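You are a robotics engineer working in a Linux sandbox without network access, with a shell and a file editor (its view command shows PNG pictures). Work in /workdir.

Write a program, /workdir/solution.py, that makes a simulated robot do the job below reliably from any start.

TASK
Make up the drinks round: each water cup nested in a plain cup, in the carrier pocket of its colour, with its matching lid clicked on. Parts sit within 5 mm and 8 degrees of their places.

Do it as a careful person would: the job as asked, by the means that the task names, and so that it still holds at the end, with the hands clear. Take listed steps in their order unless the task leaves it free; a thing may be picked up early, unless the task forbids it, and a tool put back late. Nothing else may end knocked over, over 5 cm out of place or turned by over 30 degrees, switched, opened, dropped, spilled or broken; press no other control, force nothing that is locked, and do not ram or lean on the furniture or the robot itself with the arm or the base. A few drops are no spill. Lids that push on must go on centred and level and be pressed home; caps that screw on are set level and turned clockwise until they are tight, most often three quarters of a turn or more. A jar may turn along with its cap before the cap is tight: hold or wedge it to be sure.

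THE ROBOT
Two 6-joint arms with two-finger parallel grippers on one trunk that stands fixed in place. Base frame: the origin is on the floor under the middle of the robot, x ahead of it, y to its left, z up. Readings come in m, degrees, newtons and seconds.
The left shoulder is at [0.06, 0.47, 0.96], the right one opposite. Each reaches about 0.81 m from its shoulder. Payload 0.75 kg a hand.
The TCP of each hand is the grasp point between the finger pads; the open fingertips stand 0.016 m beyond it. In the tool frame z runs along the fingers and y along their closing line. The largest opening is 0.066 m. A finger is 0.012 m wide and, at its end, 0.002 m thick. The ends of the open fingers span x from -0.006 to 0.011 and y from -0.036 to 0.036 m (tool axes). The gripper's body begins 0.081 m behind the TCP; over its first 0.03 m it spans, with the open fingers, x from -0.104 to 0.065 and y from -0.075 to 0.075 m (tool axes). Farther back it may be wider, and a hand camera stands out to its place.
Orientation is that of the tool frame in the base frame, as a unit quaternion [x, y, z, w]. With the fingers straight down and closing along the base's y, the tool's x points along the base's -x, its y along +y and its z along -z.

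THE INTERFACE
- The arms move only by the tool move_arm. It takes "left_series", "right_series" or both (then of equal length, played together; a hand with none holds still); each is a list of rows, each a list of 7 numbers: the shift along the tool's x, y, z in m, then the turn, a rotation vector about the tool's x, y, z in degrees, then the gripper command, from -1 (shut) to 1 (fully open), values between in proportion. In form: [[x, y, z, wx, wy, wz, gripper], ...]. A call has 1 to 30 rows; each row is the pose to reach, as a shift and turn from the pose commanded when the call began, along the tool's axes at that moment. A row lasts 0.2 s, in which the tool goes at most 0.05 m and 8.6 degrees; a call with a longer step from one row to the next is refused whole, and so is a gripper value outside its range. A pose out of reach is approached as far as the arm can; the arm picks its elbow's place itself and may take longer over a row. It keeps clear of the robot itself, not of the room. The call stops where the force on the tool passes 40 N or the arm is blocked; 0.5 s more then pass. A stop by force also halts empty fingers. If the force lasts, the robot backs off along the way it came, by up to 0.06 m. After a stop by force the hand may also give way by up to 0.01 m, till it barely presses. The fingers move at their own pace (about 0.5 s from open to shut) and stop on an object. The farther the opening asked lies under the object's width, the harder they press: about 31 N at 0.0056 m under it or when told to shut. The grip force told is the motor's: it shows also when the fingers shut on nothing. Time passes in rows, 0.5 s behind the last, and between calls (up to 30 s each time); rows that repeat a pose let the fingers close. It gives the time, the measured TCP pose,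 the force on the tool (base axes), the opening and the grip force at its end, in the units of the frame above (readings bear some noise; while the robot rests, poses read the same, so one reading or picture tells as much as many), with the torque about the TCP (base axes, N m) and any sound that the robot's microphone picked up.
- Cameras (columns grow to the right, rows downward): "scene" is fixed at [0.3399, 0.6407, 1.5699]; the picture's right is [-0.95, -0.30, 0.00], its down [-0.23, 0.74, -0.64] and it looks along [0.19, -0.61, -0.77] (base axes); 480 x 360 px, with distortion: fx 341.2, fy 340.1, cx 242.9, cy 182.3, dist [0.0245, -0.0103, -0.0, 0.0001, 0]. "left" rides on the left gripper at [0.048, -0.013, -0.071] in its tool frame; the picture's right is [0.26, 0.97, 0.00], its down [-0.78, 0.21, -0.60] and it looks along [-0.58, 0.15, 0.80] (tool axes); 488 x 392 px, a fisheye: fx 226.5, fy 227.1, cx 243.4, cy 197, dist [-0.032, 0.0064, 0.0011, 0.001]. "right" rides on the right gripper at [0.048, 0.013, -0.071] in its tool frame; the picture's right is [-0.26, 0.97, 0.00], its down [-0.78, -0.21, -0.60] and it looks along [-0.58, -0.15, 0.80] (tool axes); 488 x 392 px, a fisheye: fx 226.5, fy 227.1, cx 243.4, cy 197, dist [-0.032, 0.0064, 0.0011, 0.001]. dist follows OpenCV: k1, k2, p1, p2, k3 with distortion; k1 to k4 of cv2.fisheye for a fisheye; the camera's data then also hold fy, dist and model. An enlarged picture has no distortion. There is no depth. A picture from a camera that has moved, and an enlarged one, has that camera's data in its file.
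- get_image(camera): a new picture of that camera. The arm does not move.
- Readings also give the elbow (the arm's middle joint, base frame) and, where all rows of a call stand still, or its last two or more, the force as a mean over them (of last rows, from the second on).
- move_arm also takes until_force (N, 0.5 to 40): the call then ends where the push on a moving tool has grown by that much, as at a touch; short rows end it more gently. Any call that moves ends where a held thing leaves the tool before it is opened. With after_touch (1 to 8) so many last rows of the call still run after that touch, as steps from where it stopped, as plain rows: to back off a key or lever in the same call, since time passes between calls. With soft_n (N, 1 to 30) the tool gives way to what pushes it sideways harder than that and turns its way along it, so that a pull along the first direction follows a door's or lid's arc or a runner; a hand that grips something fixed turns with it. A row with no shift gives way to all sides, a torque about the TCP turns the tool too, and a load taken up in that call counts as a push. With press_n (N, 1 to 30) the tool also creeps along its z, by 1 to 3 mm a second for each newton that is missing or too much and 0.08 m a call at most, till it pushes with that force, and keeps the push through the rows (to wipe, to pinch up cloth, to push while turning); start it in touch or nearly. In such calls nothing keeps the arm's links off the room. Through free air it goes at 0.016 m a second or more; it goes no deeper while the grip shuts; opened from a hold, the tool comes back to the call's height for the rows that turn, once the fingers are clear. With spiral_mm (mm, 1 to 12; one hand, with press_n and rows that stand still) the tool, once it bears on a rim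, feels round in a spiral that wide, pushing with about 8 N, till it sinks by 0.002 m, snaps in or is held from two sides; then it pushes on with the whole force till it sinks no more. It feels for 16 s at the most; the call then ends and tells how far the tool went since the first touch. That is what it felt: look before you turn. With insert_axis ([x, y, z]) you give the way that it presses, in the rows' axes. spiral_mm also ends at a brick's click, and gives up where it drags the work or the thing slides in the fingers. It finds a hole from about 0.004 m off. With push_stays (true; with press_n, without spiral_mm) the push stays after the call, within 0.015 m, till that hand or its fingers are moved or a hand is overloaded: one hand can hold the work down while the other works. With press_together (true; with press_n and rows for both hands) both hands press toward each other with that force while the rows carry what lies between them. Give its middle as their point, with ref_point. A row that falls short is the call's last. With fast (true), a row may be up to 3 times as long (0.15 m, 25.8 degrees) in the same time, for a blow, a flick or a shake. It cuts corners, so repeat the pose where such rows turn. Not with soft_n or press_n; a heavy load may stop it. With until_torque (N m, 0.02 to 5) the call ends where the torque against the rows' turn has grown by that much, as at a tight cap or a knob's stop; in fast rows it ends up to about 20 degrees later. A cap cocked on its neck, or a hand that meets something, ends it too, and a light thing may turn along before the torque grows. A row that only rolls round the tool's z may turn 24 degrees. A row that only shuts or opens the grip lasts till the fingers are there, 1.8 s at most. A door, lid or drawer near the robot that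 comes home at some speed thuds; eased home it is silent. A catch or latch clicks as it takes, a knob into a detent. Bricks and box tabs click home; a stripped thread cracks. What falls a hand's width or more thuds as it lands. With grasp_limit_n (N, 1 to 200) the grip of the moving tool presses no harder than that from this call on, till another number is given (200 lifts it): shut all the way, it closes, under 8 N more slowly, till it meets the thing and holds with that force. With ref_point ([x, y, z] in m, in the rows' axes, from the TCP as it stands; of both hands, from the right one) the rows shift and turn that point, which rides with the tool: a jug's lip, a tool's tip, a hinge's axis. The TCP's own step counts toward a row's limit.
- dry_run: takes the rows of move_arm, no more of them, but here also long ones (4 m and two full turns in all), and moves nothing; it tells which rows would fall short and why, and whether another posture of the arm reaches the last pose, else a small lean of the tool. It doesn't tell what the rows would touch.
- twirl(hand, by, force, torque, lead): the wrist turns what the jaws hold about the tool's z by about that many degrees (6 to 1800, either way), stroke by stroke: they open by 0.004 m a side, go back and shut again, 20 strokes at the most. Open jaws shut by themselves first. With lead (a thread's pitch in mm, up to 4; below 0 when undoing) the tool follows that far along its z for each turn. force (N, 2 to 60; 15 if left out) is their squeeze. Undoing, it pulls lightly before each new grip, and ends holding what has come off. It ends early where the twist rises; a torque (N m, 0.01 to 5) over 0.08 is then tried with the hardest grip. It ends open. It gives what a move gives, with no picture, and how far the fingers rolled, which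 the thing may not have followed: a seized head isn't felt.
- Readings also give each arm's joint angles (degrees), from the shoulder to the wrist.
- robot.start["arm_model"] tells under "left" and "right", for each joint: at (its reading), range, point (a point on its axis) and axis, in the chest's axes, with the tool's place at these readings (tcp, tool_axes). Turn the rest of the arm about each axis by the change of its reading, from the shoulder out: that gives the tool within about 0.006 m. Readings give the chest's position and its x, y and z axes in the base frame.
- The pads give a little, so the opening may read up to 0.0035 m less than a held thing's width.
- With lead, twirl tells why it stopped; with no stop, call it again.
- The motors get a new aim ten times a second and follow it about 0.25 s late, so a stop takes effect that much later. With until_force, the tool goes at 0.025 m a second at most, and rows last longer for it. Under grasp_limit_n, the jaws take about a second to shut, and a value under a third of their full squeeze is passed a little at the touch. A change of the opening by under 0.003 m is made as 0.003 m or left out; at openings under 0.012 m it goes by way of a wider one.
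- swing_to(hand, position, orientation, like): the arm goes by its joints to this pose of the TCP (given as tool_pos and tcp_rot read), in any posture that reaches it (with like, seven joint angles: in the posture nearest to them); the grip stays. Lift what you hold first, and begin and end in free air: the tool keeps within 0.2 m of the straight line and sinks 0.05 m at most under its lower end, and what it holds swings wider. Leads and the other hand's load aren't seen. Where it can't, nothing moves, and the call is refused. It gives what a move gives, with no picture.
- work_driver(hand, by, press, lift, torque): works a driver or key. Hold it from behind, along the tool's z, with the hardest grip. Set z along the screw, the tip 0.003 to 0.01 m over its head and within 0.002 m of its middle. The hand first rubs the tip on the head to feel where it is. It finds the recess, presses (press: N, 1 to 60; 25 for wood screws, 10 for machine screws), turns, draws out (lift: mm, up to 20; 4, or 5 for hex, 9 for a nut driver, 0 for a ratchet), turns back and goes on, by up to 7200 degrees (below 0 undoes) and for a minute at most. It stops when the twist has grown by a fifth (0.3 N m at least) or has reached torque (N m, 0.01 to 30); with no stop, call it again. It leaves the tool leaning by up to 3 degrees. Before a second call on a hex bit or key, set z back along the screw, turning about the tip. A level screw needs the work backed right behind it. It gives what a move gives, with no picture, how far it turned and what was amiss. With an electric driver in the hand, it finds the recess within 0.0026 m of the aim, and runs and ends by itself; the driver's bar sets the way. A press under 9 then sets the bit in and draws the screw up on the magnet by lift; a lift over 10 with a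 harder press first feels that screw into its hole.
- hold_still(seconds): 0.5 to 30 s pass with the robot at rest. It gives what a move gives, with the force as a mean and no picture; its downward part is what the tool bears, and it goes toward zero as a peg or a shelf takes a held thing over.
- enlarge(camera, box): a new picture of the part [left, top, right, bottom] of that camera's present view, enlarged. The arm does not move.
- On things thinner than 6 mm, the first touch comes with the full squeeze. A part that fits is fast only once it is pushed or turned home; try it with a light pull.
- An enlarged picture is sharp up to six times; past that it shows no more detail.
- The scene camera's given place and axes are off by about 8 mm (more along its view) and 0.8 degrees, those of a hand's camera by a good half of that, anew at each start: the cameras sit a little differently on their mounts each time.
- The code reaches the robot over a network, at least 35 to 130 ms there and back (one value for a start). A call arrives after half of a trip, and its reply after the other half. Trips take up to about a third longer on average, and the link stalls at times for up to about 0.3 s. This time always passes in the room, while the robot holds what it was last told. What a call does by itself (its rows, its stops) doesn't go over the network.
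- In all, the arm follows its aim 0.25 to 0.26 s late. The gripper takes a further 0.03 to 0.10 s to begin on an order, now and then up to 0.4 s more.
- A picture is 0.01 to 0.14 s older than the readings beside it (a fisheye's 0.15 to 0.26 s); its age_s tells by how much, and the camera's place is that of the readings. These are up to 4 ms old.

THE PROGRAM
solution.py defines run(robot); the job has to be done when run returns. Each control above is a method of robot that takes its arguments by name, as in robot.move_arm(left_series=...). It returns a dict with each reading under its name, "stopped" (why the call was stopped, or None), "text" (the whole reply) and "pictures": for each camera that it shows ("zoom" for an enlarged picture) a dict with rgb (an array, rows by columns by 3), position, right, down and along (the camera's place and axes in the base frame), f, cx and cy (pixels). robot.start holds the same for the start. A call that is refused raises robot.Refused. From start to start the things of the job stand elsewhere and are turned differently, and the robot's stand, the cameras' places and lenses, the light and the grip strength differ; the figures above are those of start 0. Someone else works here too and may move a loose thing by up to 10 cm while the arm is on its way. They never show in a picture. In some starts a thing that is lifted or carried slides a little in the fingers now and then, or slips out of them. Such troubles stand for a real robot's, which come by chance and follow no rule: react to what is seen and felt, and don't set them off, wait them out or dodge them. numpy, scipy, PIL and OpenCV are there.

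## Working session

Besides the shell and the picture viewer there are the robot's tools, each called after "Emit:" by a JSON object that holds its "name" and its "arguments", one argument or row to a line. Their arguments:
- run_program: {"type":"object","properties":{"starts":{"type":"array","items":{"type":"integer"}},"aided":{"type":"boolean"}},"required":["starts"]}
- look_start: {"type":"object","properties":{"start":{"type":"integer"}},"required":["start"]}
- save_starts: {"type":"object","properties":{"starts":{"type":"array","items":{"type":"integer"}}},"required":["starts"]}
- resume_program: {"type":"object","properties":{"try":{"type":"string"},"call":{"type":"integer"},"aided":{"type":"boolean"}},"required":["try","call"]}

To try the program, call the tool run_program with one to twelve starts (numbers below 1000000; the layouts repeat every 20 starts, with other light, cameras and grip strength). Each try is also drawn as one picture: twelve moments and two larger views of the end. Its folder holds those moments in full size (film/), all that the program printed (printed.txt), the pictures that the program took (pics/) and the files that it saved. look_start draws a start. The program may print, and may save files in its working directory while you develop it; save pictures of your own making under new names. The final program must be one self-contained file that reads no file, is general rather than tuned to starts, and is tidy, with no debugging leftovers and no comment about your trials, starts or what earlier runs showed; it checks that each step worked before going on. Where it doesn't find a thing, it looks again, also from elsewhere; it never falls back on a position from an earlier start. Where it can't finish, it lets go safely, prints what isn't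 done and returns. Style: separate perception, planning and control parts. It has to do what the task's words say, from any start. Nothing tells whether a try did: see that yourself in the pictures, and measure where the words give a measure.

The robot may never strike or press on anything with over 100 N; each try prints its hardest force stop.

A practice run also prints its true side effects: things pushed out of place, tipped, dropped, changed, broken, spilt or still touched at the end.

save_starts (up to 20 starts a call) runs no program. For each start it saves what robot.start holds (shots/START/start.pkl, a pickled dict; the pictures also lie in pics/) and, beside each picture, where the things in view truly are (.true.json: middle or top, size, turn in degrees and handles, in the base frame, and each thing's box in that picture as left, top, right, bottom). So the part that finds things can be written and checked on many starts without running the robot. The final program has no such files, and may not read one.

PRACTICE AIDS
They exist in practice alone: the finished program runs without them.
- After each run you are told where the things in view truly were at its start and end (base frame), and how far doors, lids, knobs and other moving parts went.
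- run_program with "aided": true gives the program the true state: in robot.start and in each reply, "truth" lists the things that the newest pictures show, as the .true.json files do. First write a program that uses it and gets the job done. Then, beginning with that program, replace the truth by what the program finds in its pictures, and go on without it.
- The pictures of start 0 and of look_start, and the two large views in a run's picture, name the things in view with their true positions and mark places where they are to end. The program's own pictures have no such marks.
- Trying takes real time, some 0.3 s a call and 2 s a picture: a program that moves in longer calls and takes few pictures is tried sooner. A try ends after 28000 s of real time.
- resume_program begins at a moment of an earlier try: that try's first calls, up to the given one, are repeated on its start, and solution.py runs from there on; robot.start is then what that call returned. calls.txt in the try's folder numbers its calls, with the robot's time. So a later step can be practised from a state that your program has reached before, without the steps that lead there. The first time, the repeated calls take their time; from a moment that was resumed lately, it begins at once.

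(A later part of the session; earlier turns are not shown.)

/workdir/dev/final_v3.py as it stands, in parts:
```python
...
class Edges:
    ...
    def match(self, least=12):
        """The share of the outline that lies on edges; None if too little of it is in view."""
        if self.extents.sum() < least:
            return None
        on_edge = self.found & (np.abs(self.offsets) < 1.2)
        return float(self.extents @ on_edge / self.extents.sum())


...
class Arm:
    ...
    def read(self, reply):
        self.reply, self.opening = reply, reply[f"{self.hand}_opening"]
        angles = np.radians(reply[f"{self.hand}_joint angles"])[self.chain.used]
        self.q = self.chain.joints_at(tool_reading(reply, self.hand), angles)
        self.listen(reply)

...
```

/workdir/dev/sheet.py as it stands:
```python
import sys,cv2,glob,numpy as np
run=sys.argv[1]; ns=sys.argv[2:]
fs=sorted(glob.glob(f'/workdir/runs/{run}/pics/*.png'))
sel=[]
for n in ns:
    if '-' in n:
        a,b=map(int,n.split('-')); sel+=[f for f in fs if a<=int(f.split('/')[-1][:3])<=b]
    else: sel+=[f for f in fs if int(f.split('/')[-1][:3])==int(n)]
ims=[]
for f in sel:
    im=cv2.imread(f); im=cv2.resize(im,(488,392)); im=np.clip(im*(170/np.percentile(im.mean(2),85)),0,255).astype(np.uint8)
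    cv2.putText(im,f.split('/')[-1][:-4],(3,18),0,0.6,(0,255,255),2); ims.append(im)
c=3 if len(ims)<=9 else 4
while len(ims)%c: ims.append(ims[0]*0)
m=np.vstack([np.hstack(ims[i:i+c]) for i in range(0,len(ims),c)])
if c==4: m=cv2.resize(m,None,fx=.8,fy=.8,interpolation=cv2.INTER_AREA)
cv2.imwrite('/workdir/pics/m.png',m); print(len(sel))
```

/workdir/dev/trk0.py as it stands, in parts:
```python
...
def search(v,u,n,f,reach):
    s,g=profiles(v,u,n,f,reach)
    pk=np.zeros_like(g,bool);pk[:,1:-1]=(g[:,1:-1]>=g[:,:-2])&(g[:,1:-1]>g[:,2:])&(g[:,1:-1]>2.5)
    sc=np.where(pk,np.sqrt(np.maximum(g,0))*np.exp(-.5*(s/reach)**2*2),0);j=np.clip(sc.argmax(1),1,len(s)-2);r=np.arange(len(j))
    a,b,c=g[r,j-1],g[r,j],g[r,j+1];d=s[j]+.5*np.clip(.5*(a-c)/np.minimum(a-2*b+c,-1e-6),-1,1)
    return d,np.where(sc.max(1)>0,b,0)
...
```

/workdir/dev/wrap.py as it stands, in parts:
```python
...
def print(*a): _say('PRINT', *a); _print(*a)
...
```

View /workdir/runs/050_start130/film.png

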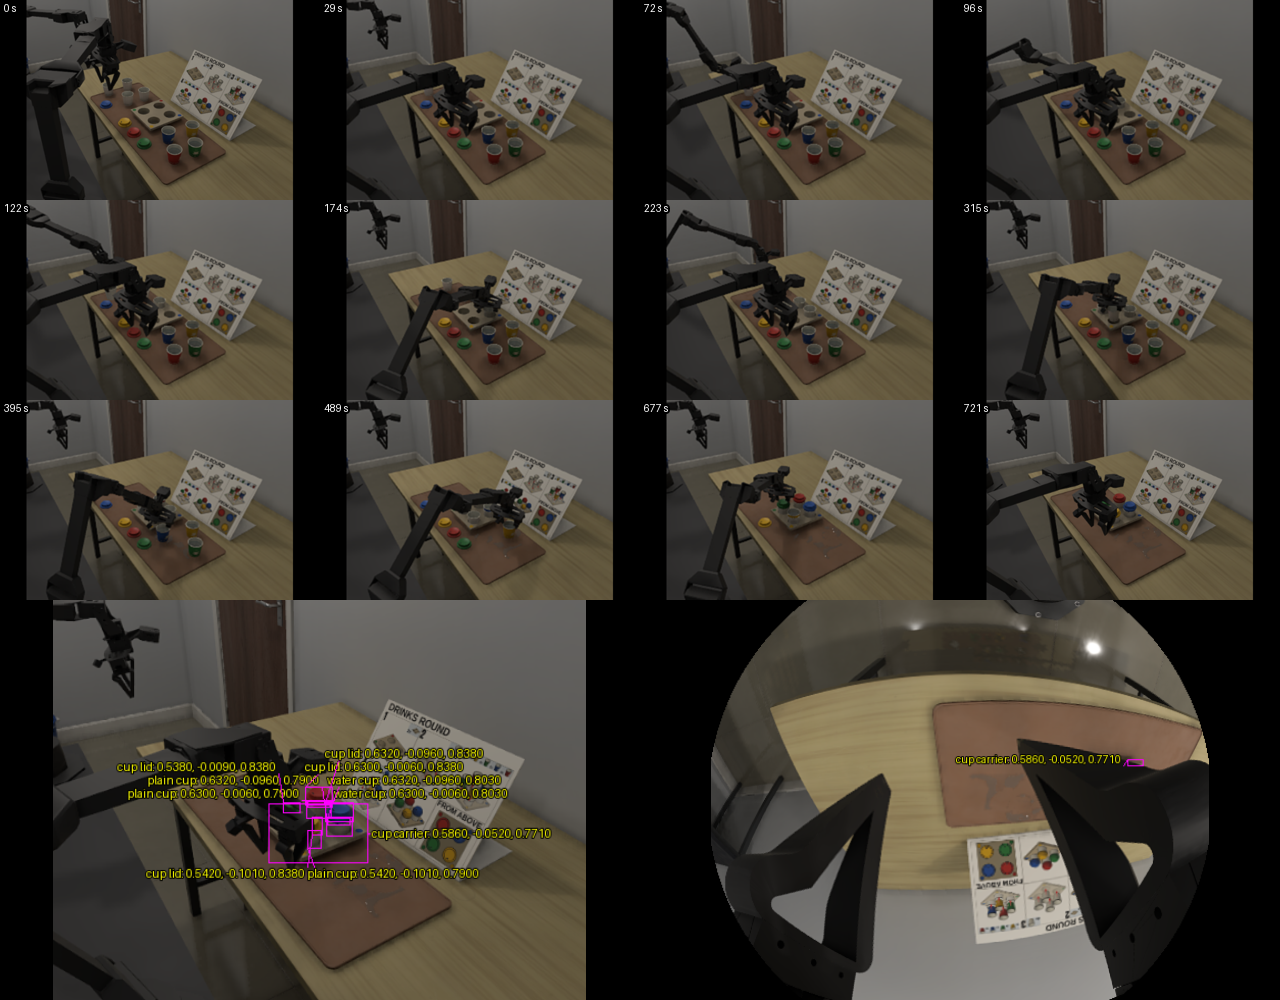

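```bash
cd /workdir; awk '{printf "%s:%s:%s ", $1,$2,substr($4,1,2); if (NR%14==0) print ""}' runs/050_start130/calls.txt | head -24; ls runs/050_start130/pics | grep png | tr '\n' ' ' | head -c 2500
```

```text
1:0.8:sw 2:4.2:mo 3:4.9:sw 4:8.3:mo 5:8.4:ge 6:12.9:mo 7:13.7:sw 8:17.3:mo 9:17.3:ge 10:21.8:mo 11:21.8:ge 12:25.2:mo 13:25.2:ge 14:28.5:mo 
15:29.3:sw 16:32.5:mo 17:32.5:ge 18:35.8:mo 19:35.8:ge 20:38.6:mo 21:38.7:ge 22:42.2:mo 23:42.3:ge 24:46.1:mo 25:46.9:sw 26:50.0:mo 27:50.1:ge 28:53.6:mo 
29:53.6:ge 30:56.8:mo 31:56.8:ge 32:60.4:mo 33:61.1:sw 34:65.9:mo 35:66.0:ge 36:69.3:mo 37:69.3:ge 38:71.9:mo 39:73.2:mo 40:73.3:ge 41:74.8:mo 42:74.9:ge 
43:77.3:mo 44:78.6:mo 45:81.6:mo 46:81.6:ge 47:82.6:sw 48:87.2:mo 49:87.2:ge 50:90.2:mo 51:90.3:ge 52:92.8:mo 53:95.0:mo 54:96.3:mo 55:98.5:mo 56:101.5:mo 
57:101.5:ge 58:105.2:mo 59:105.2:ge 60:108.7:mo 61:108.7:ge 62:111.2:mo 63:111.3:ge 64:114.2:mo 65:115.5:mo 66:118.5:mo 67:118.5:ge 68:119.9:sw 69:122.5:mo 70:126.0:mo 
71:126.1:ge 72:128.0:mo 73:130.2:mo 74:133.2:mo 75:133.2:ge 76:136.9:mo 77:137.7:sw 78:142.1:mo 79:142.1:ge 80:145.7:mo 81:145.7:ge 82:148.3:mo 83:149.6:mo 84:149.7:ge 
85:152.2:mo 86:153.6:mo 87:156.5:mo 88:156.6:ge 89:157.6:sw 90:161.6:mo 91:161.6:ge 92:164.7:mo 93:166.1:mo 94:167.5:mo 95:167.5:ge 96:170.0:mo 97:172.2:mo 98:174.4:mo 
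99:177.3:mo 100:177.4:ge 101:181.8:mo 102:182.6:sw 103:186.6:mo 104:186.6:ge 105:190.2:mo 106:190.2:ge 107:192.6:mo 108:192.6:ge 109:194.9:mo 110:196.2:mo 111:199.2:mo 112:199.3:ge 
113:200.3:sw 114:203.2:mo 115:203.3:ge 116:206.5:mo 117:206.5:ge 118:209.1:mo 119:210.9:mo 120:213.0:mo 121:216.0:mo 122:216.1:ge 123:220.0:mo 124:220.1:ge 125:223.4:mo 126:223.4:ge 
127:225.9:mo 128:225.9:ge 129:227.6:mo 130:229.0:mo 131:231.9:mo 132:232.0:ge 133:233.5:sw 134:237.0:mo 135:240.8:mo 136:240.9:ge 137:242.8:mo 138:245.0:mo 139:248.0:mo 140:248.0:ge 
141:251.6:mo 142:252.4:sw 143:256.8:mo 144:256.8:ge 145:260.4:mo 146:261.8:mo 147:261.8:ge 148:264.4:mo 149:264.4:ge 150:266.7:mo 151:268.6:mo 152:271.6:mo 153:271.6:ge 154:273.1:mo 
155:273.2:ge 156:274.1:sw 157:278.7:mo 158:279.4:sw 159:282.4:mo 160:282.5:ge 161:286.1:mo 162:286.9:sw 163:291.2:mo 164:291.3:ge 165:294.9:mo 166:294.9:ge 167:297.5:mo 168:298.8:mo 
169:300.2:mo 170:300.2:ge 171:302.6:mo 172:304.0:mo 173:306.9:mo 174:307.0:ge 175:308.0:sw 176:311.6:mo 177:311.6:ge 178:314.8:mo 179:314.8:ge 180:317.4:mo 181:318.8:mo 182:321.0:mo 
183:323.1:mo 184:326.1:mo 185:326.1:ge 186:329.8:mo 187:329.8:ge 188:333.4:mo 189:334.8:mo 190:334.9:ge 191:337.4:mo 192:337.5:ge 193:339.0:mo 194:340.4:mo 195:340.4:ge 196:342.8:mo 
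197:346.0:mo 198:346.0:ge 199:350.9:mo 200:350.9:ge 201:352.8:mo 202:354.2:mo 203:355.5:mo 204:355.6:ge 205:358.7:mo 206:360.5:mo 207:362.6:mo 208:365.6:mo 209:365.6:ge 210:369.4:mo 
211:369.5:ge 212:373.3:mo 213:373.4:ge 214:375.9:mo 215:376.0:ge 216:378.3:mo 217:381.2:mo 218:382.6:mo 219:382.6:ge 220:383.6:sw 221:386.8:mo 222:386.8:ge 223:390.8:mo 224:390.8:ge 
225:394.9:mo 226:396.2:mo 227:396.3:ge 228:398.7:mo 229:400.0:mo 230:400.1:ge 231:402.5:mo 232:405.7:mo 233:405.8:ge 234:410.1:mo 235:410.2:ge 236:412.7:mo 237:412.8:ge 238:415.9:mo 
239:417.7:mo 240:419.9:mo 241:422.8:mo 242:422.9:ge 243:426.5:mo 244:426.5:ge 245:430.5:mo 246:430.6:ge 247:433.1:mo 248:433.1:ge 249:435.5:mo 250:438.7:mo 251:438.7:ge 252:443.3:mo 
253:443.4:ge 254:446.0:mo 255:446.0:ge 256:449.2:mo 257:450.6:mo 258:451.9:mo 259:453.7:mo 260:455.9:mo 261:458.8:mo 262:458.9:ge 263:462.2:mo 264:462.2:ge 265:466.0:mo 266:466.1:ge 
267:468.6:mo 268:468.6:ge 269:470.9:mo 270:474.0:mo 271:475.3:mo 272:475.4:ge 273:476.4:sw 274:478.7:mo 275:478.8:ge 276:482.3:mo 277:482.4:ge 278:486.4:mo 279:486.4:ge 280:488.9:mo 
281:490.3:mo 282:491.6:mo 283:491.7:ge 284:494.0:mo 285:497.4:mo 286:497.4:ge 287:500.6:mo 288:500.6:ge 289:503.2:mo 290:503.3:ge 291:506.5:mo 292:508.2:mo 293:509.6:mo 294:511.0:mo 
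295:513.1:mo 296:516.1:mo 297:516.1:ge 298:520.2:mo 299:520.2:ge 300:524.3:mo 301:525.7:mo 302:525.7:ge 303:528.6:mo 304:528.6:ge 305:531.0:mo 306:534.6:mo 307:534.6:ge 308:538.9:mo 
309:539.0:ge 310:541.3:mo 311:541.3:ge 312:542.9:mo 313:544.3:mo 314:545.6:mo 315:547.0:mo 316:548.4:mo 317:550.5:mo 318:552.9:mo 319:553.0:ge 320:558.9:mo 321:559.6:sw 322:562.8:mo 
323:562.8:ge 324:567.0:mo 325:568.4:mo 326:569.7:mo 327:569.8:ge 328:572.1:mo 329:572.1:ge 330:574.5:mo 331:577.8:mo 332:577.9:ge 333:582.8:mo 334:587.0:mo 335:587.0:ge 336:589.0:mo 
000_left.png 000_right.png 000_scene.png 006_left.png 011_right.png 014_right.png 016_right.png 021_left.png 024_left.png 026_left.png 029_left.png 034_right.png 036_right.png 039_right.png 044_left.png 046_left.png 050_left.png 052_left.png 057_left.png 061_left.png 064_left.png 072_left.png 074_left.png 077_left.png 079_left.png 084_left.png 089_left.png 094_left.png 099_right.png 102_right.png 105_right.png 110_right.png 113_right.png 118_right.png 124_right.png 129_left.png 131_left.png 133_left.png 138_left.png 141_left.png 143_left.png 149_left.png 151_left.png 154_left.png 156_left.png 160_left.png 165_left.png 169_left.png 174_right.png 177_right.png 179_right.png 184_right.png 186_right.png 192_left.png 196_right.png 198_right.png 203_right.png 207_right.png 210_right.png 213_right.png 219_right.png 221_right.png 225_right.png 227_right.png 230_right.png 233_right.png 235_right.png 240_right.png 245_right.png 247_right.png 250_right.png 252_right.png 256_right.png 259_right.png 261_right.png 265_right.png 268_right.png 271_right.png 273_right.png 275_right.png 281_right.png 283_right.png 285_right.png 287_right.png 291_right.png 293_right.png 295_right.png 302_right.png 305_right.png 307_right.png 309_right.png 313_right.png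 316_right.png 318_right.png 320_right.png 325_right.png 328_right.png 330_right.png 332_right.png 340_right.png 342_right.png 345_right.png 347_right.png 350_right.png 352_right.png 354_right.png 363_right.png 367_left.png 371_left.png 373_left.png 377_left.png 380_left.png 384_left.png 388_right.png 391_right.png 395_right.png 398_right.png 400_right.png 402_right.png 411_right.png 414_right.png 416_right.png 419_right.png 422_right.png 424_right.png 429_right.png 440_right.png 442_right.png 444_right.png 446_right.png 449_right.png 451_right.png 454_right.png 463_right.png 
```

```bash
cd /workdir && python3 - <<'E'
import glob,cv2,numpy as np
d='runs/050_start130'
gets=[int(l.split()[0]) for l in open(d+'/calls.txt') if 'get_image' in l]
fs=sorted(glob.glob(d+'/pics/*.png'))[3:]
print(len(gets),len(fs))
M=dict(zip(gets,fs)); ims=[]
for n in (215,219,222,230,233,235,268,272,275,283,286,288):
    im=cv2.imread(M[n]); im=np.clip(im*(170/np.percentile(im.mean(2),85)),0,255).astype(np.uint8)
    cv2.putText(im,'call %d'%n,(3,18),0,0.6,(0,255,255),2); ims.append(im)
m=np.vstack([np.hstack(ims[i:i+4]) for i in (0,4,8)]); cv2.imwrite('pics/m.png',cv2.resize(m,None,fx=.85,fy=.85,interpolation=cv2.INTER_AREA))
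E
cat dev/sheet.py >/dev/null; ls runs/050_start130
```

```text
131 131
calls.txt
film
film.png
pics
printed.txt
solution.py
```

View /workdir/pics/m.png

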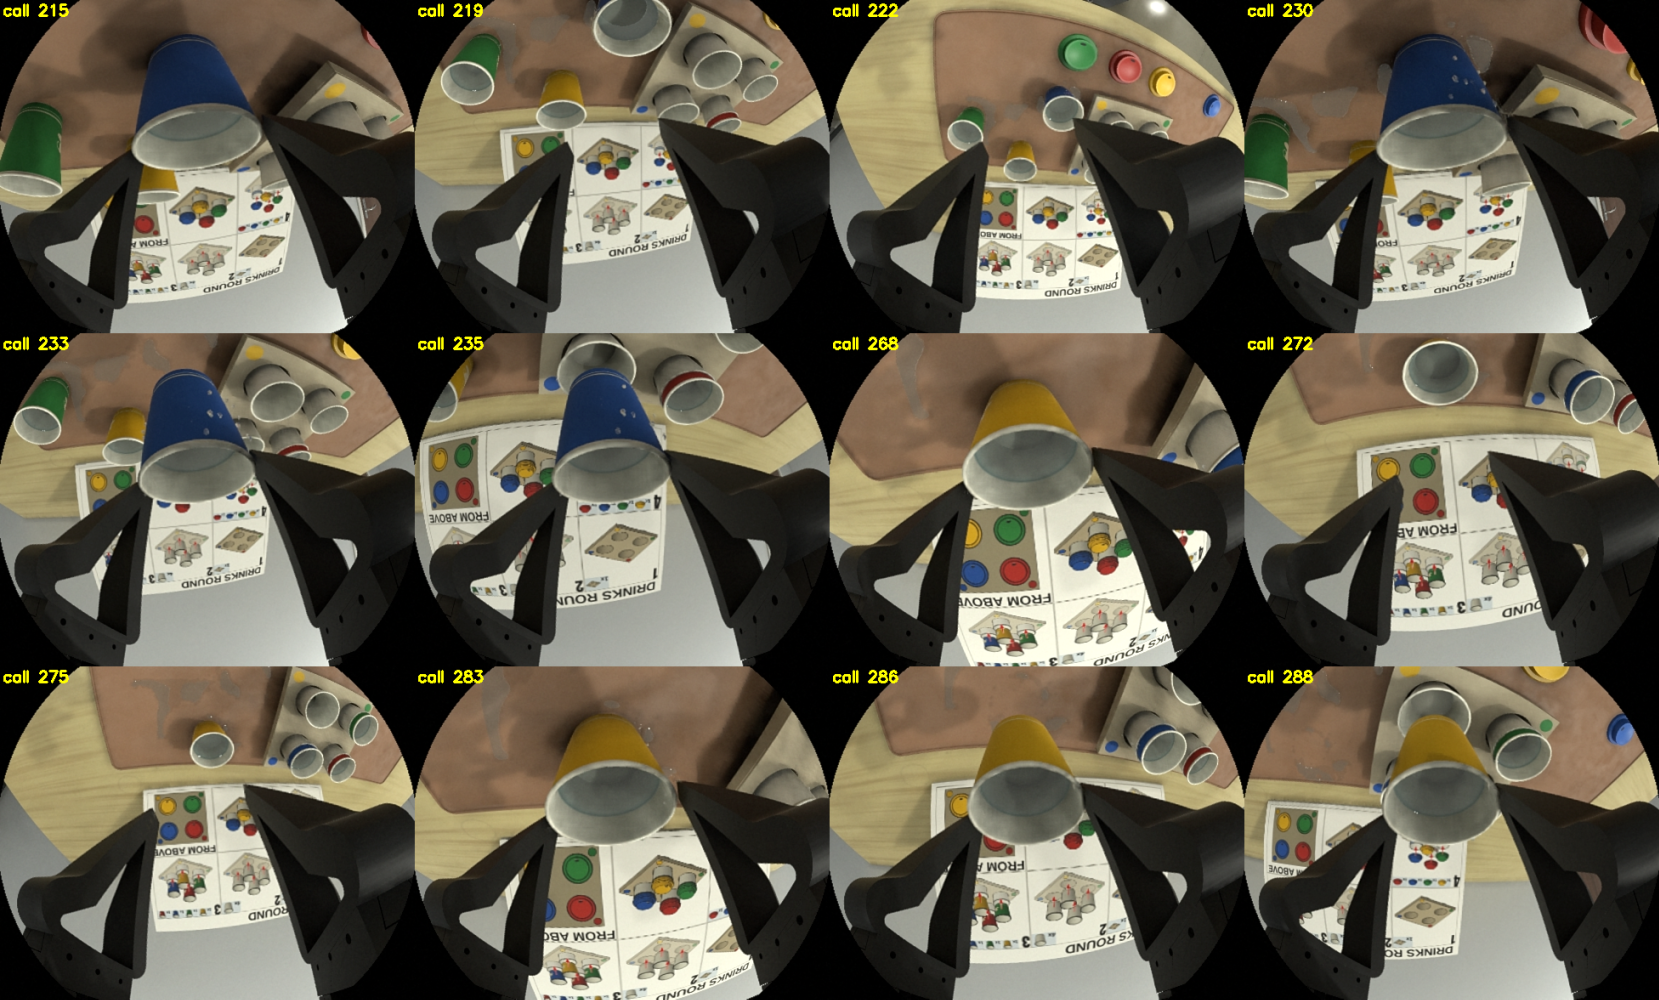

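```bash
cd /workdir && cat > solution.py <<'E'
import numpy as np
from scipy.spatial.transform import Rotation as Ro
def show(tag,r):
    p=np.array(r['right_tool_pos'])
    ts=[t for t in r.get('truth',[]) if 'water' in t['name']]
    t=min(ts,key=lambda t:np.linalg.norm(np.array(t['centre'])-p)) if ts else {}
    print(tag,r.get('time_s'),r['right_tool_pos'],r['right_opening'],r['right_finger_force'],r.get('stopped'),t.get('centre'),t.get('tilt'))
def run(robot):
    r=robot.start; show('start',r)
    robot.enlarge(camera='right',box=[110,80,370,260])
    for k in range(6):
        R=Ro.from_quat(r['right_tcp_rot']).as_matrix(); d=np.array([0,0,0.016])@R
        rows=[[*(d*min(1,(i+1)/2)),0,0,0,2*0.047/0.066-1] for i in range(3)]
        r=robot.move_arm(right_series=[list(map(float,x)) for x in rows]); show(k,r)
        if k in (1,5): robot.enlarge(camera='right',box=[110,80,370,260])
    for k in range(2):
        r=robot.hold_still(seconds=2); show('hold',r)
E
```

```text
(no output)
```

Emit:
{"name": "resume_program", "arguments": {
  "try": "050_start130",
  "call": 216,
  "aided": true
}}

```text
start 130: the program ran to its end; ended at 391 s after 11 calls; force stops 0; side effects: spilled 75 ml or g; something was spilt; picture: runs/051_start130/film.png
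truly, at the start (base frame, m): cup carrier middle [0.586, -0.052, 0.771], turned -88.0 degrees; plain cup middle [0.617, 0.132, 0.786], turned -89.0 degrees; water cup middle [0.495, -0.341, 0.786], turned 130.0 degrees; plain cup middle [0.587, 0.279, 0.786], turned 46.0 degrees; water cup middle [0.54, -0.228, 0.786], turned 109.0 degrees; plain cup middle [0.523, 0.139, 0.786], turned -107.0 degrees; water cup middle [0.591, -0.35, 0.786], turned -116.0 degrees; plain cup middle [0.473, 0.285, 0.786], turned 90.0 degrees; water cup middle [0.654, -0.248, 0.786], turned -105.0 degrees; cup lid middle [0.435, -0.103, 0.763], turned -88.0 degrees; cup lid middle [0.415, 0.182, 0.763], turned -4.0 degrees; cup lid middle [0.439, -0.193, 0.763], turned -88.0 degrees; cup lid middle [0.432, -0.013, 0.763], turned -88.0 degrees; drinks tray middle [0.541, -0.054, 0.754], turned -88.0 degrees
truly, at the end (base frame, m): cup carrier middle [0.586, -0.052, 0.771], turned -88.0 degrees; plain cup middle [0.539, -0.008, 0.79], turned -104.0 degrees; water cup middle [0.631, -0.005, 0.803], turned 148.0 degrees; plain cup middle [0.543, -0.1, 0.79], turned -5.0 degrees; water cup middle [0.525, -0.209, 0.781], turned 39.0 degrees; plain cup middle [0.634, -0.095, 0.79], turned -146.0 degrees; water cup middle [0.591, -0.35, 0.786], turned -116.0 degrees; plain cup middle [0.631, -0.005, 0.79], turned 76.0 degrees; water cup middle [0.654, -0.248, 0.786], turned -105.0 degrees; cup lid middle [0.435, -0.103, 0.763], turned -88.0 degrees; cup lid middle [0.415, 0.182, 0.763], turned -4.0 degrees; cup lid middle [0.439, -0.193, 0.763], turned -88.0 degrees; cup lid middle [0.432, -0.013, 0.763], turned -88.0 degrees; drinks tray middle [0.541, -0.054, 0.754], turned -88.0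 degrees; drinks leaflet middle [0.853, -0.148, 0.883], turned -85.0 degrees
start 378.3 [0.5383, -0.227, 0.8238] 0.0536 8.7 None [0.541, -0.228, 0.786] 0
0 379.6 [0.5343, -0.229, 0.8257] 0.0528 7.3 None [0.537, -0.23, 0.788] 0
1 380.7 [0.5345, -0.229, 0.8404] 0.0528 7.3 None [0.537, -0.23, 0.803] 0
2 381.9 [0.534, -0.2291, 0.8576] 0.0528 7.5 None [0.536, -0.23, 0.82] 0
3 384.0 [0.533, -0.2297, 0.8753] 0.0464 0.0 stopped in row 3 (right hand): the held thing left the tool; the commanded pose is now the measured one [0.525, -0.209, 0.781] 83
4 385.1 [0.5293, -0.2313, 0.8761] 0.0464 0.1 None [0.525, -0.209, 0.781] 83
5 386.3 [0.5304, -0.231, 0.8923] 0.0464 0.1 None [0.525, -0.209, 0.781] 83
hold 388.9 [0.5312, -0.2307, 0.894] 0.0464 0.0 None [0.525, -0.209, 0.781] 83
hold 391.4 [0.5316, -0.2304, 0.8953] 0.0464 0.2 None [0.525, -0.209, 0.781] 83
```

Emit:
{"name": "resume_program", "arguments": {
  "try": "050_start130",
  "call": 231,
  "aided": true
}}

```text
start 130: the program ran to its end; ended at 415 s after 11 calls; force stops 0; side effects: none; picture: runs/052_start130/film.png
truly, at the start (base frame, m): cup carrier middle [0.586, -0.052, 0.771], turned -88.0 degrees; plain cup middle [0.617, 0.132, 0.786], turned -89.0 degrees; water cup middle [0.495, -0.341, 0.786], turned 130.0 degrees; plain cup middle [0.587, 0.279, 0.786], turned 46.0 degrees; water cup middle [0.54, -0.228, 0.786], turned 109.0 degrees; plain cup middle [0.523, 0.139, 0.786], turned -107.0 degrees; water cup middle [0.591, -0.35, 0.786], turned -116.0 degrees; plain cup middle [0.473, 0.285, 0.786], turned 90.0 degrees; water cup middle [0.654, -0.248, 0.786], turned -105.0 degrees; cup lid middle [0.435, -0.103, 0.763], turned -88.0 degrees; cup lid middle [0.415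, 0.182, 0.763], turned -4.0 degrees; cup lid middle [0.439, -0.193, 0.763], turned -88.0 degrees; cup lid middle [0.432, -0.013, 0.763], turned -88.0 degrees; drinks tray middle [0.541, -0.054, 0.754], turned -88.0 degrees
truly, at the end (base frame, m): cup carrier middle [0.586, -0.052, 0.771], turned -88.0 degrees; plain cup middle [0.539, -0.008, 0.79], turned -104.0 degrees; water cup middle [0.631, -0.005, 0.803], turned 148.0 degrees; plain cup middle [0.543, -0.1, 0.79], turned -5.0 degrees; water cup middle [0.43, -0.285, 0.786], turned 105.0 degrees; plain cup middle [0.634, -0.095, 0.79], turned -146.0 degrees; water cup middle [0.591, -0.35, 0.786], turned -116.0 degrees; plain cup middle [0.631, -0.005, 0.79], turned 76.0 degrees; water cup middle [0.654, -0.248, 0.786], turned -105.0 degrees; cup lid middle [0.435, -0.103, 0.763], turned -88.0 degrees; cup lid middle [0.415, 0.182, 0.763], turned -4.0 degrees; cup lid middle [0.439, -0.193, 0.763], turned -88.0 degrees; cup lid middle [0.432, -0.013, 0.763], turned -88.0 degrees; drinks tray middle [0.541, -0.054, 0.754], turned -88.0 degrees; drinks leaflet middle [0.853, -0.148, 0.883], turned -85.0 degrees
start 402.8 [0.5261, -0.2036, 0.8232] 0.0468 0.1 None [0.43, -0.285, 0.786] 0
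0 404.0 [0.5232, -0.2046, 0.8294] 0.0468 0.0 None [0.43, -0.285, 0.786] 0
1 405.1 [0.5214, -0.2058, 0.8431] 0.0468 0.0 None [0.43, -0.285, 0.786] 0
2 406.3 [0.5215, -0.2054, 0.8593] 0.0468 0.0 None [0.43, -0.285, 0.786] 0
3 407.5 [0.521, -0.2055, 0.8746] 0.0468 0.0 None [0.43, -0.285, 0.786] 0
4 408.6 [0.5212, -0.205, 0.8911] 0.0468 0.0 None [0.43, -0.285, 0.786] 0
5 409.8 [0.5216, -0.2051, 0.9074] 0.0468 0.1 None [0.43, -0.285, 0.786] 0
hold 412.4 [0.5223, -0.2047, 0.9091] 0.0468 0.1 None [0.43, -0.285, 0.786] 0
hold 414.9 [0.5227, -0.2045, 0.9105] 0.0468 0.1 None [0.43, -0.285, 0.786] 0
```

Emit:
{"name": "resume_program", "arguments": {
  "try": "050_start130",
  "call": 269,
  "aided": true
}}

```text
start 130: the program ran to its end; ended at 483 s after 11 calls; force stops 0; side effects: round yellow is still touched; picture: runs/053_start130/film.png
truly, at the start (base frame, m): cup carrier middle [0.586, -0.052, 0.771], turned -88.0 degrees; plain cup middle [0.617, 0.132, 0.786], turned -89.0 degrees; water cup middle [0.495, -0.341, 0.786], turned 130.0 degrees; plain cup middle [0.587, 0.279, 0.786], turned 46.0 degrees; water cup middle [0.54, -0.228, 0.786], turned 109.0 degrees; plain cup middle [0.523, 0.139, 0.786], turned -107.0 degrees; water cup middle [0.591, -0.35, 0.786], turned -116.0 degrees; plain cup middle [0.473, 0.285, 0.786], turned 90.0 degrees; water cup middle [0.654, -0.248, 0.786], turned -105.0 degrees; cup lid middle [0.435, -0.103, 0.763], turned -88.0 degrees; cup lid middle [0.415, 0.182, 0.763], turned -4.0 degrees; cup lid middle [0.439, -0.193, 0.763], turned -88.0 degrees; cup lid middle [0.432, -0.013, 0.763], turned -88.0 degrees; drinks tray middle [0.541, -0.054, 0.754], turned -88.0 degrees
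truly, at the end (base frame, m): cup carrier middle [0.586, -0.052, 0.771], turned -88.0 degrees; plain cup middle [0.54, -0.007, 0.79], turned -102.0 degrees; water cup middle [0.631, -0.005, 0.803], turned 148.0 degrees; plain cup middle [0.543, -0.1, 0.79], turned -5.0 degrees; water cup middle [0.43, -0.285, 0.786], turned 105.0 degrees; plain cup middle [0.634, -0.095, 0.79], turned -146.0 degrees; plain cup middle [0.631, -0.005, 0.79], turned 76.0 degrees; water cup middle [0.652, -0.25, 0.869], turned -105.0 degrees; cup lid middle [0.435, -0.103, 0.763], turned -88.0 degrees; cup lid middle [0.415, 0.182, 0.763], turned -4.0 degrees; cup lid middle [0.439, -0.193, 0.763], turned -88.0 degrees; cup lid middle [0.432, -0.013, 0.763], turned -88.0 degrees; drinks leaflet middle [0.853, -0.148, 0.883], turned -85.0 degrees; drinks tray middle [0.541, -0.054, 0.754], turned -88.0 degrees
start 470.6 [0.6542, -0.2478, 0.8226] 0.0536 8.0 None [0.654, -0.249, 0.786] 1
0 471.9 [0.6497, -0.2496, 0.8234] 0.0528 7.4 None [0.651, -0.25, 0.787] 4
1 473.0 [0.6495, -0.2497, 0.8364] 0.0528 7.5 None [0.651, -0.25, 0.8] 3
2 474.2 [0.6487, -0.2499, 0.8531] 0.0528 7.6 None [0.65, -0.251, 0.817] 3
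3 475.4 [0.6489, -0.25, 0.8689] 0.0528 7.8 None [0.65, -0.251, 0.833] 3
4 476.5 [0.6489, -0.2502, 0.8838] 0.0528 6.8 None [0.65, -0.251, 0.848] 3
5 477.7 [0.6493, -0.2499, 0.9011] 0.0528 7.7 None [0.651, -0.251, 0.865] 3
hold 480.3 [0.6499, -0.2496, 0.9035] 0.0528 7.5 None [0.652, -0.25, 0.867] 4
hold 482.8 [0.6502, -0.2495, 0.9049] 0.0528 7.3 None [0.652, -0.25, 0.869] 4
```

```bash
cd /workdir && cp dev/final_v3.py solution.py && python3 - <<'E'
import glob,cv2,numpy as np
ims=[]
for d in ('051','053'):
    fs=[f for f in sorted(glob.glob(f'runs/{d}_start130/pics/*.png')) if 'zoom' in f]
    for f in fs[:3]:
        im=cv2.resize(cv2.imread(f),(520,360)); im=np.clip(im*(170/np.percentile(im.mean(2),85)),0,255).astype(np.uint8)
        cv2.putText(im,f[5:8]+' '+f.split('/')[-1],(3,18),0,0.6,(0,255,255),2); ims.append(im)
cv2.imwrite('pics/m.png',np.vstack([np.hstack(ims[:3]),np.hstack(ims[3:6])]))
E
cat > dev/wh.py <<'E'
import re,glob,sys,pickle,numpy as np
kind=sys.argv[1]; first=[];later=[];n=0
for d in sorted(sum([glob.glob('/workdir/runs/'+g) for g in sys.argv[2:]],[])):
    try: L=open(d+'/log.txt').read().splitlines()
    except Exception as e: continue
    for i,l in enumerate(L):
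        m=re.match(r'TAKE (\w+) (.*cup) .*tilt (\d+)',l)
        if not m or kind not in m[2]: continue
        seq=[];big=False;op=None
        for k in L[i+1:]:
            if k.startswith('TAKE') or 'SEATED' in k: break
            if 'PRINT' in k:
                if op: seq.append(k[15:90]); big=True
                break
            f=re.search(r'fingers 0.0[45]\d -> (\S+) force (\S+)',k)
            if f and not op: op=f[1]; seq.append('op%s F%s'%(f[1],f[2])); n+=1
            h=re.search(r'#(\d+) LOOK.*HELD (\S+) sq\S+ \[(.*?)\] \[(.*?)\]',k)
            if h:
                v=[float(x) for x in h[3].split()]; w=[float(x) for x in h[4].split()]
                (first if len(seq)==1 else later).append(v[2])
                seq.append('[dz%.1f r%.1f]'%(v[2],np.hypot(*w[:2]))); big|=v[2]<-1.5
        if big: print(d[-12:],m[1][0],m[2],m[3],' '.join(seq))
print(n,np.percentile(first,[0,5,25,50,75,95,100]),np.percentile(later,[0,1,5,50,95,100]))
E
python3 dev/wh.py water '035_*' '03[6-9]_*' '04[0-7]_*'; python3 dev/wh.py plain '03[05]_*' '031_*' '04[0-7]_*' | cut -c1-170
```

```text
/035_start33 r green water cup 36 op0.0543 F5.8 [dz-0.1 r0.5] [dz-2.5 r3.1] [dz0.0 r0.1]
/035_start41 r yellow water cup 24 op0.0540 F5.6 [dz0.7 r0.3] [dz0.4 r0.1] [dz-1.8 r0.6]
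/035_start45 r red water cup 24 op0.0536 F6.8 [dz0.4 r0.2] [dz0.2 r0.2] [dz0.2 r0.2] the red water cup does not sit in its place
/035_start45 r blue water cup 16 op0.0542 F7.6 [dz-2.8 r0.9] [dz0.1 r0.1] [dz0.4 r0.2]
/035_start47 r red water cup 28 op0.0540 F5.8 [dz0.2 r0.8] [dz-1.6 r0.7] [dz-0.2 r0.1]
/035_start47 r yellow water cup 16 op0.0536 F5.5 [dz0.6 r0.1] [dz-2.3 r0.6] [dz0.7 r0.1]
/035_start55 r blue water cup 24 op0.0544 F7.0 [dz-1.6 r0.8] [dz0.7 r0.2] [dz-0.2 r0.1]
/035_start55 r yellow water cup 16 op0.0544 F7.2 [dz1.2 r2.2] [dz0.5 r0.2] [dz-0.1 r0.0] the yellow water cup does not sit in its place
/035_start59 r yellow water cup 28 op0.0540 F6.9 [dz0.3 r0.8] [dz-0.0 r0.1] [dz-1.8 r0.7]
/040_start67 r red water cup 28 op0.0544 F5.5 [dz0.0 r0.4] [dz-1.8 r0.6] [dz-0.1 r0.2]
/040_start67 r yellow water cup 16 op0.0536 F8.8 [dz0.3 r0.2] [dz-2.2 r0.4] [dz2.2 r0.3]
/040_start76 l green water cup 16 op0.0539 F7.2 [dz-5.2 r6.2] [dz-2.2 r0.4] [dz2.1 r0.3]
/040_start76 l yellow water cup 52 op0.0534 F7.2 [dz0.1 r2.8] [dz-4.1 r3.9] [dz0.0 r0.1]
/043_start83 r red water cup 40 op0.0535 F7.4 the right arm was stopped: right hand out of reach, approached as far as th
047_start102 r red water cup 28 op0.0536 F7.4 [dz0.0 r0.7] [dz-2.1 r0.6] [dz-0.4 r0.1]
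047_start108 r blue water cup 24 op0.0542 F5.6 [dz0.4 r0.2] [dz-0.1 r0.1] [dz-2.4 r0.4]
047_start114 r green water cup 28 op0.0541 F5.7 [dz0.0 r0.4] [dz-2.1 r2.6] [dz-0.1 r0.1]
047_start115 r blue water cup 24 op0.0537 F8.0 [dz-1.7 r0.3] [dz0.5 r0.1] [dz-0.1 r0.1]
047_start119 r green water cup 44 op0.0546 F4.7 [dz0.2 r0.6] [dz-2.4 r1.5] [dz1.1 r0.9]
138 [-5.2  -1.06 -0.2   0.1   0.4   0.72  1.9 ] [-4.1  -2.4  -1.5   0.    1.14  2.2 ]
/030_start43 l plain cup 24 op0.0564 F1.8 [dz-3.5 r0.9] [dz0.8 r0.2] [dz0.1 r0.3]
/030_start46 r plain cup 36 op0.0563 F1.6 [dz-1.9 r1.9] [dz-1.4 r0.9] [dz1.3 r0.9]
/030_start46 l plain cup 44 op0.0556 F0.0 the fingers have missed the plain cup
/030_start47 r plain cup 32 op0.0544 F0.6 [dz-1.7 r1.1] [dz-0.0 r0.5] [dz-0.2 r0.3]
/030_start48 l plain cup 16 op0.0552 F1.2 [dz0.6 r0.5] the left arm was stopped: stopped in row 8 (left hand): the held thing left
/030_start48 r plain cup 36 op0.0552 F1.0 [dz0.4 r0.4] the right arm was stopped: stopped in row 12 (right hand): the held thing l
/030_start50 l plain cup 16 op0.0552 F0.4 the fingers have missed the plain cup
/030_start50 l plain cup 36 op0.0552 F0.7 the left arm was stopped: stopped in row 12 (left hand): the held thing lef
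/031_start51 r plain cup 44 op0.0542 F1.2 [dz1.4 r1.0] [dz1.6 r0.7] [dz-1.7 r1.2]
/031_start52 l plain cup 20 op0.0552 F2.0 [dz-1.7 r0.5] [dz2.1 r0.6] [dz-0.2 r0.1]
/031_start54 l plain cup 20 op0.0546 F1.6 [dz-1.7 r0.6] [dz1.9 r0.4] [dz0.2 r0.1]
/031_start56 l plain cup 16 op0.0559 F1.6 [dz0.0 r0.0] the plain cup is not in the fingers as it should be
/031_start59 l plain cup 40 op0.0551 F1.4 the left arm was stopped: stopped in row 1 (left hand): the held thing left
/031_start62 r plain cup 44 op0.0573 F4.2 the right arm was stopped: stopped in row 4 (right hand): the held thing le
/031_start62 l plain cup 20 op0.0554 F0.0 the fingers have missed the plain cup
/031_start70 r plain cup 40 op0.0558 F2.1 [dz0.0 r0.0] the plain cup is not in the fingers as it should be
/035_start41 l plain cup 16 op0.0551 F1.1 [dz0.1 r0.4] [dz-0.1 r0.1] [dz0.1 r0.1] the left arm was stopped: stopped in row 6 (left hand): the held thing left
/035_start55 l plain cup 40 op0.0550 F0.6 the left arm was stopped: stopped in row 1 (left hand): the held thing left
/035_start55 l plain cup 16 op0.0552 F1.1 the left arm was stopped: stopped in row 10 (left hand): the held thing lef
/035_start55 r plain cup 20 op0.0552 F0.0 the fingers have missed the plain cup
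/035_start55 r plain cup 16 op0.0550 F0.1 the fingers have missed the plain cup
/035_start55 r plain cup 16 op0.0552 F0.1 the fingers have missed the plain cup
/035_start55 r plain cup 16 op0.0550 F0.1 the fingers have missed the plain cup
/035_start55 r plain cup 16 op0.0550 F0.0 the fingers have missed the plain cup
/040_start64 l plain cup 20 op0.0556 F2.0 [dz-2.4 r0.4] [dz1.1 r0.3] [dz0.1 r0.1]
/040_start71 l plain cup 52 op0.0552 F1.3 the left arm was stopped: stopped in row 1 (left hand): the held thing left
/040_start76 l plain cup 16 op0.0531 F3.1 [dz0.0 r0.0] the plain cup is not in the fingers as it should be
/040_start76 l plain cup 16 op0.0531 F4.1 [dz0.0 r0.0] the plain cup is not in the fingers as it should be
/040_start76 l plain cup 16 op0.0545 F1.2 [dz0.0 r0.0] the plain cup is not in the fingers as it should be
/043_start83 l plain cup 16 op0.0552 F1.1 the left arm was stopped: stopped in row 9 (left hand): the held thing left
/043_start83 l plain cup 40 op0.0552 F1.8 [dz0.0 r0.2] [dz0.3 r0.3] [dz-0.1 r0.1] the left arm was stopped: stopped in row 6 (left hand): the held thing left
047_start102 l plain cup 20 op0.0552 F1.2 [dz-0.2 r0.1] the left arm was stopped: stopped in row 8 (left hand): the held thing left
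047_start103 l plain cup 16 op0.0554 F0.0 the fingers have missed the plain cup
047_start110 r plain cup 40 op0.0554 F0.1 the fingers have missed the plain cup
047_start112 l plain cup 32 op0.0547 F0.0 the fingers have missed the plain cup
047_start112 l plain cup 20 op0.0544 F1.8 [dz-1.8 r0.6] [dz1.9 r0.6] [dz-0.2 r0.1]
047_start114 l plain cup 20 op0.0552 F0.4 the fingers have missed the plain cup
047_start119 l plain cup 28 op0.0543 F1.5 [dz-1.6 r0.4] [dz1.4 r0.4] [dz0.1 r0.2]
272 [-3.5  -1.3  -0.4   0.1   0.3   0.84  3.2 ] [-1.7 -1.3 -0.8  0.   1.3  3.2]
```

View /workdir/pics/m.png

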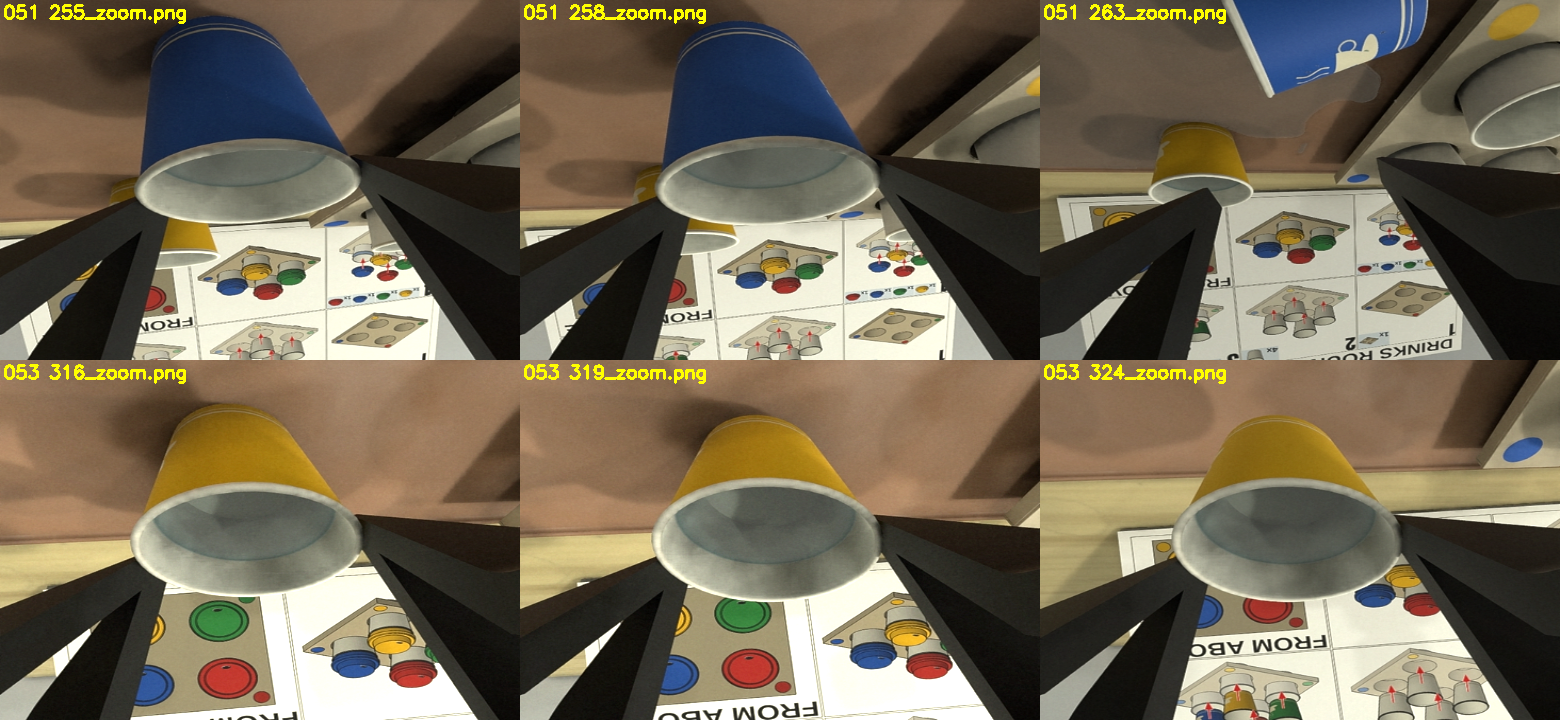

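```bash
cd /workdir && cmp solution.py dev/final_v3.py && echo same
```

```text
same
```

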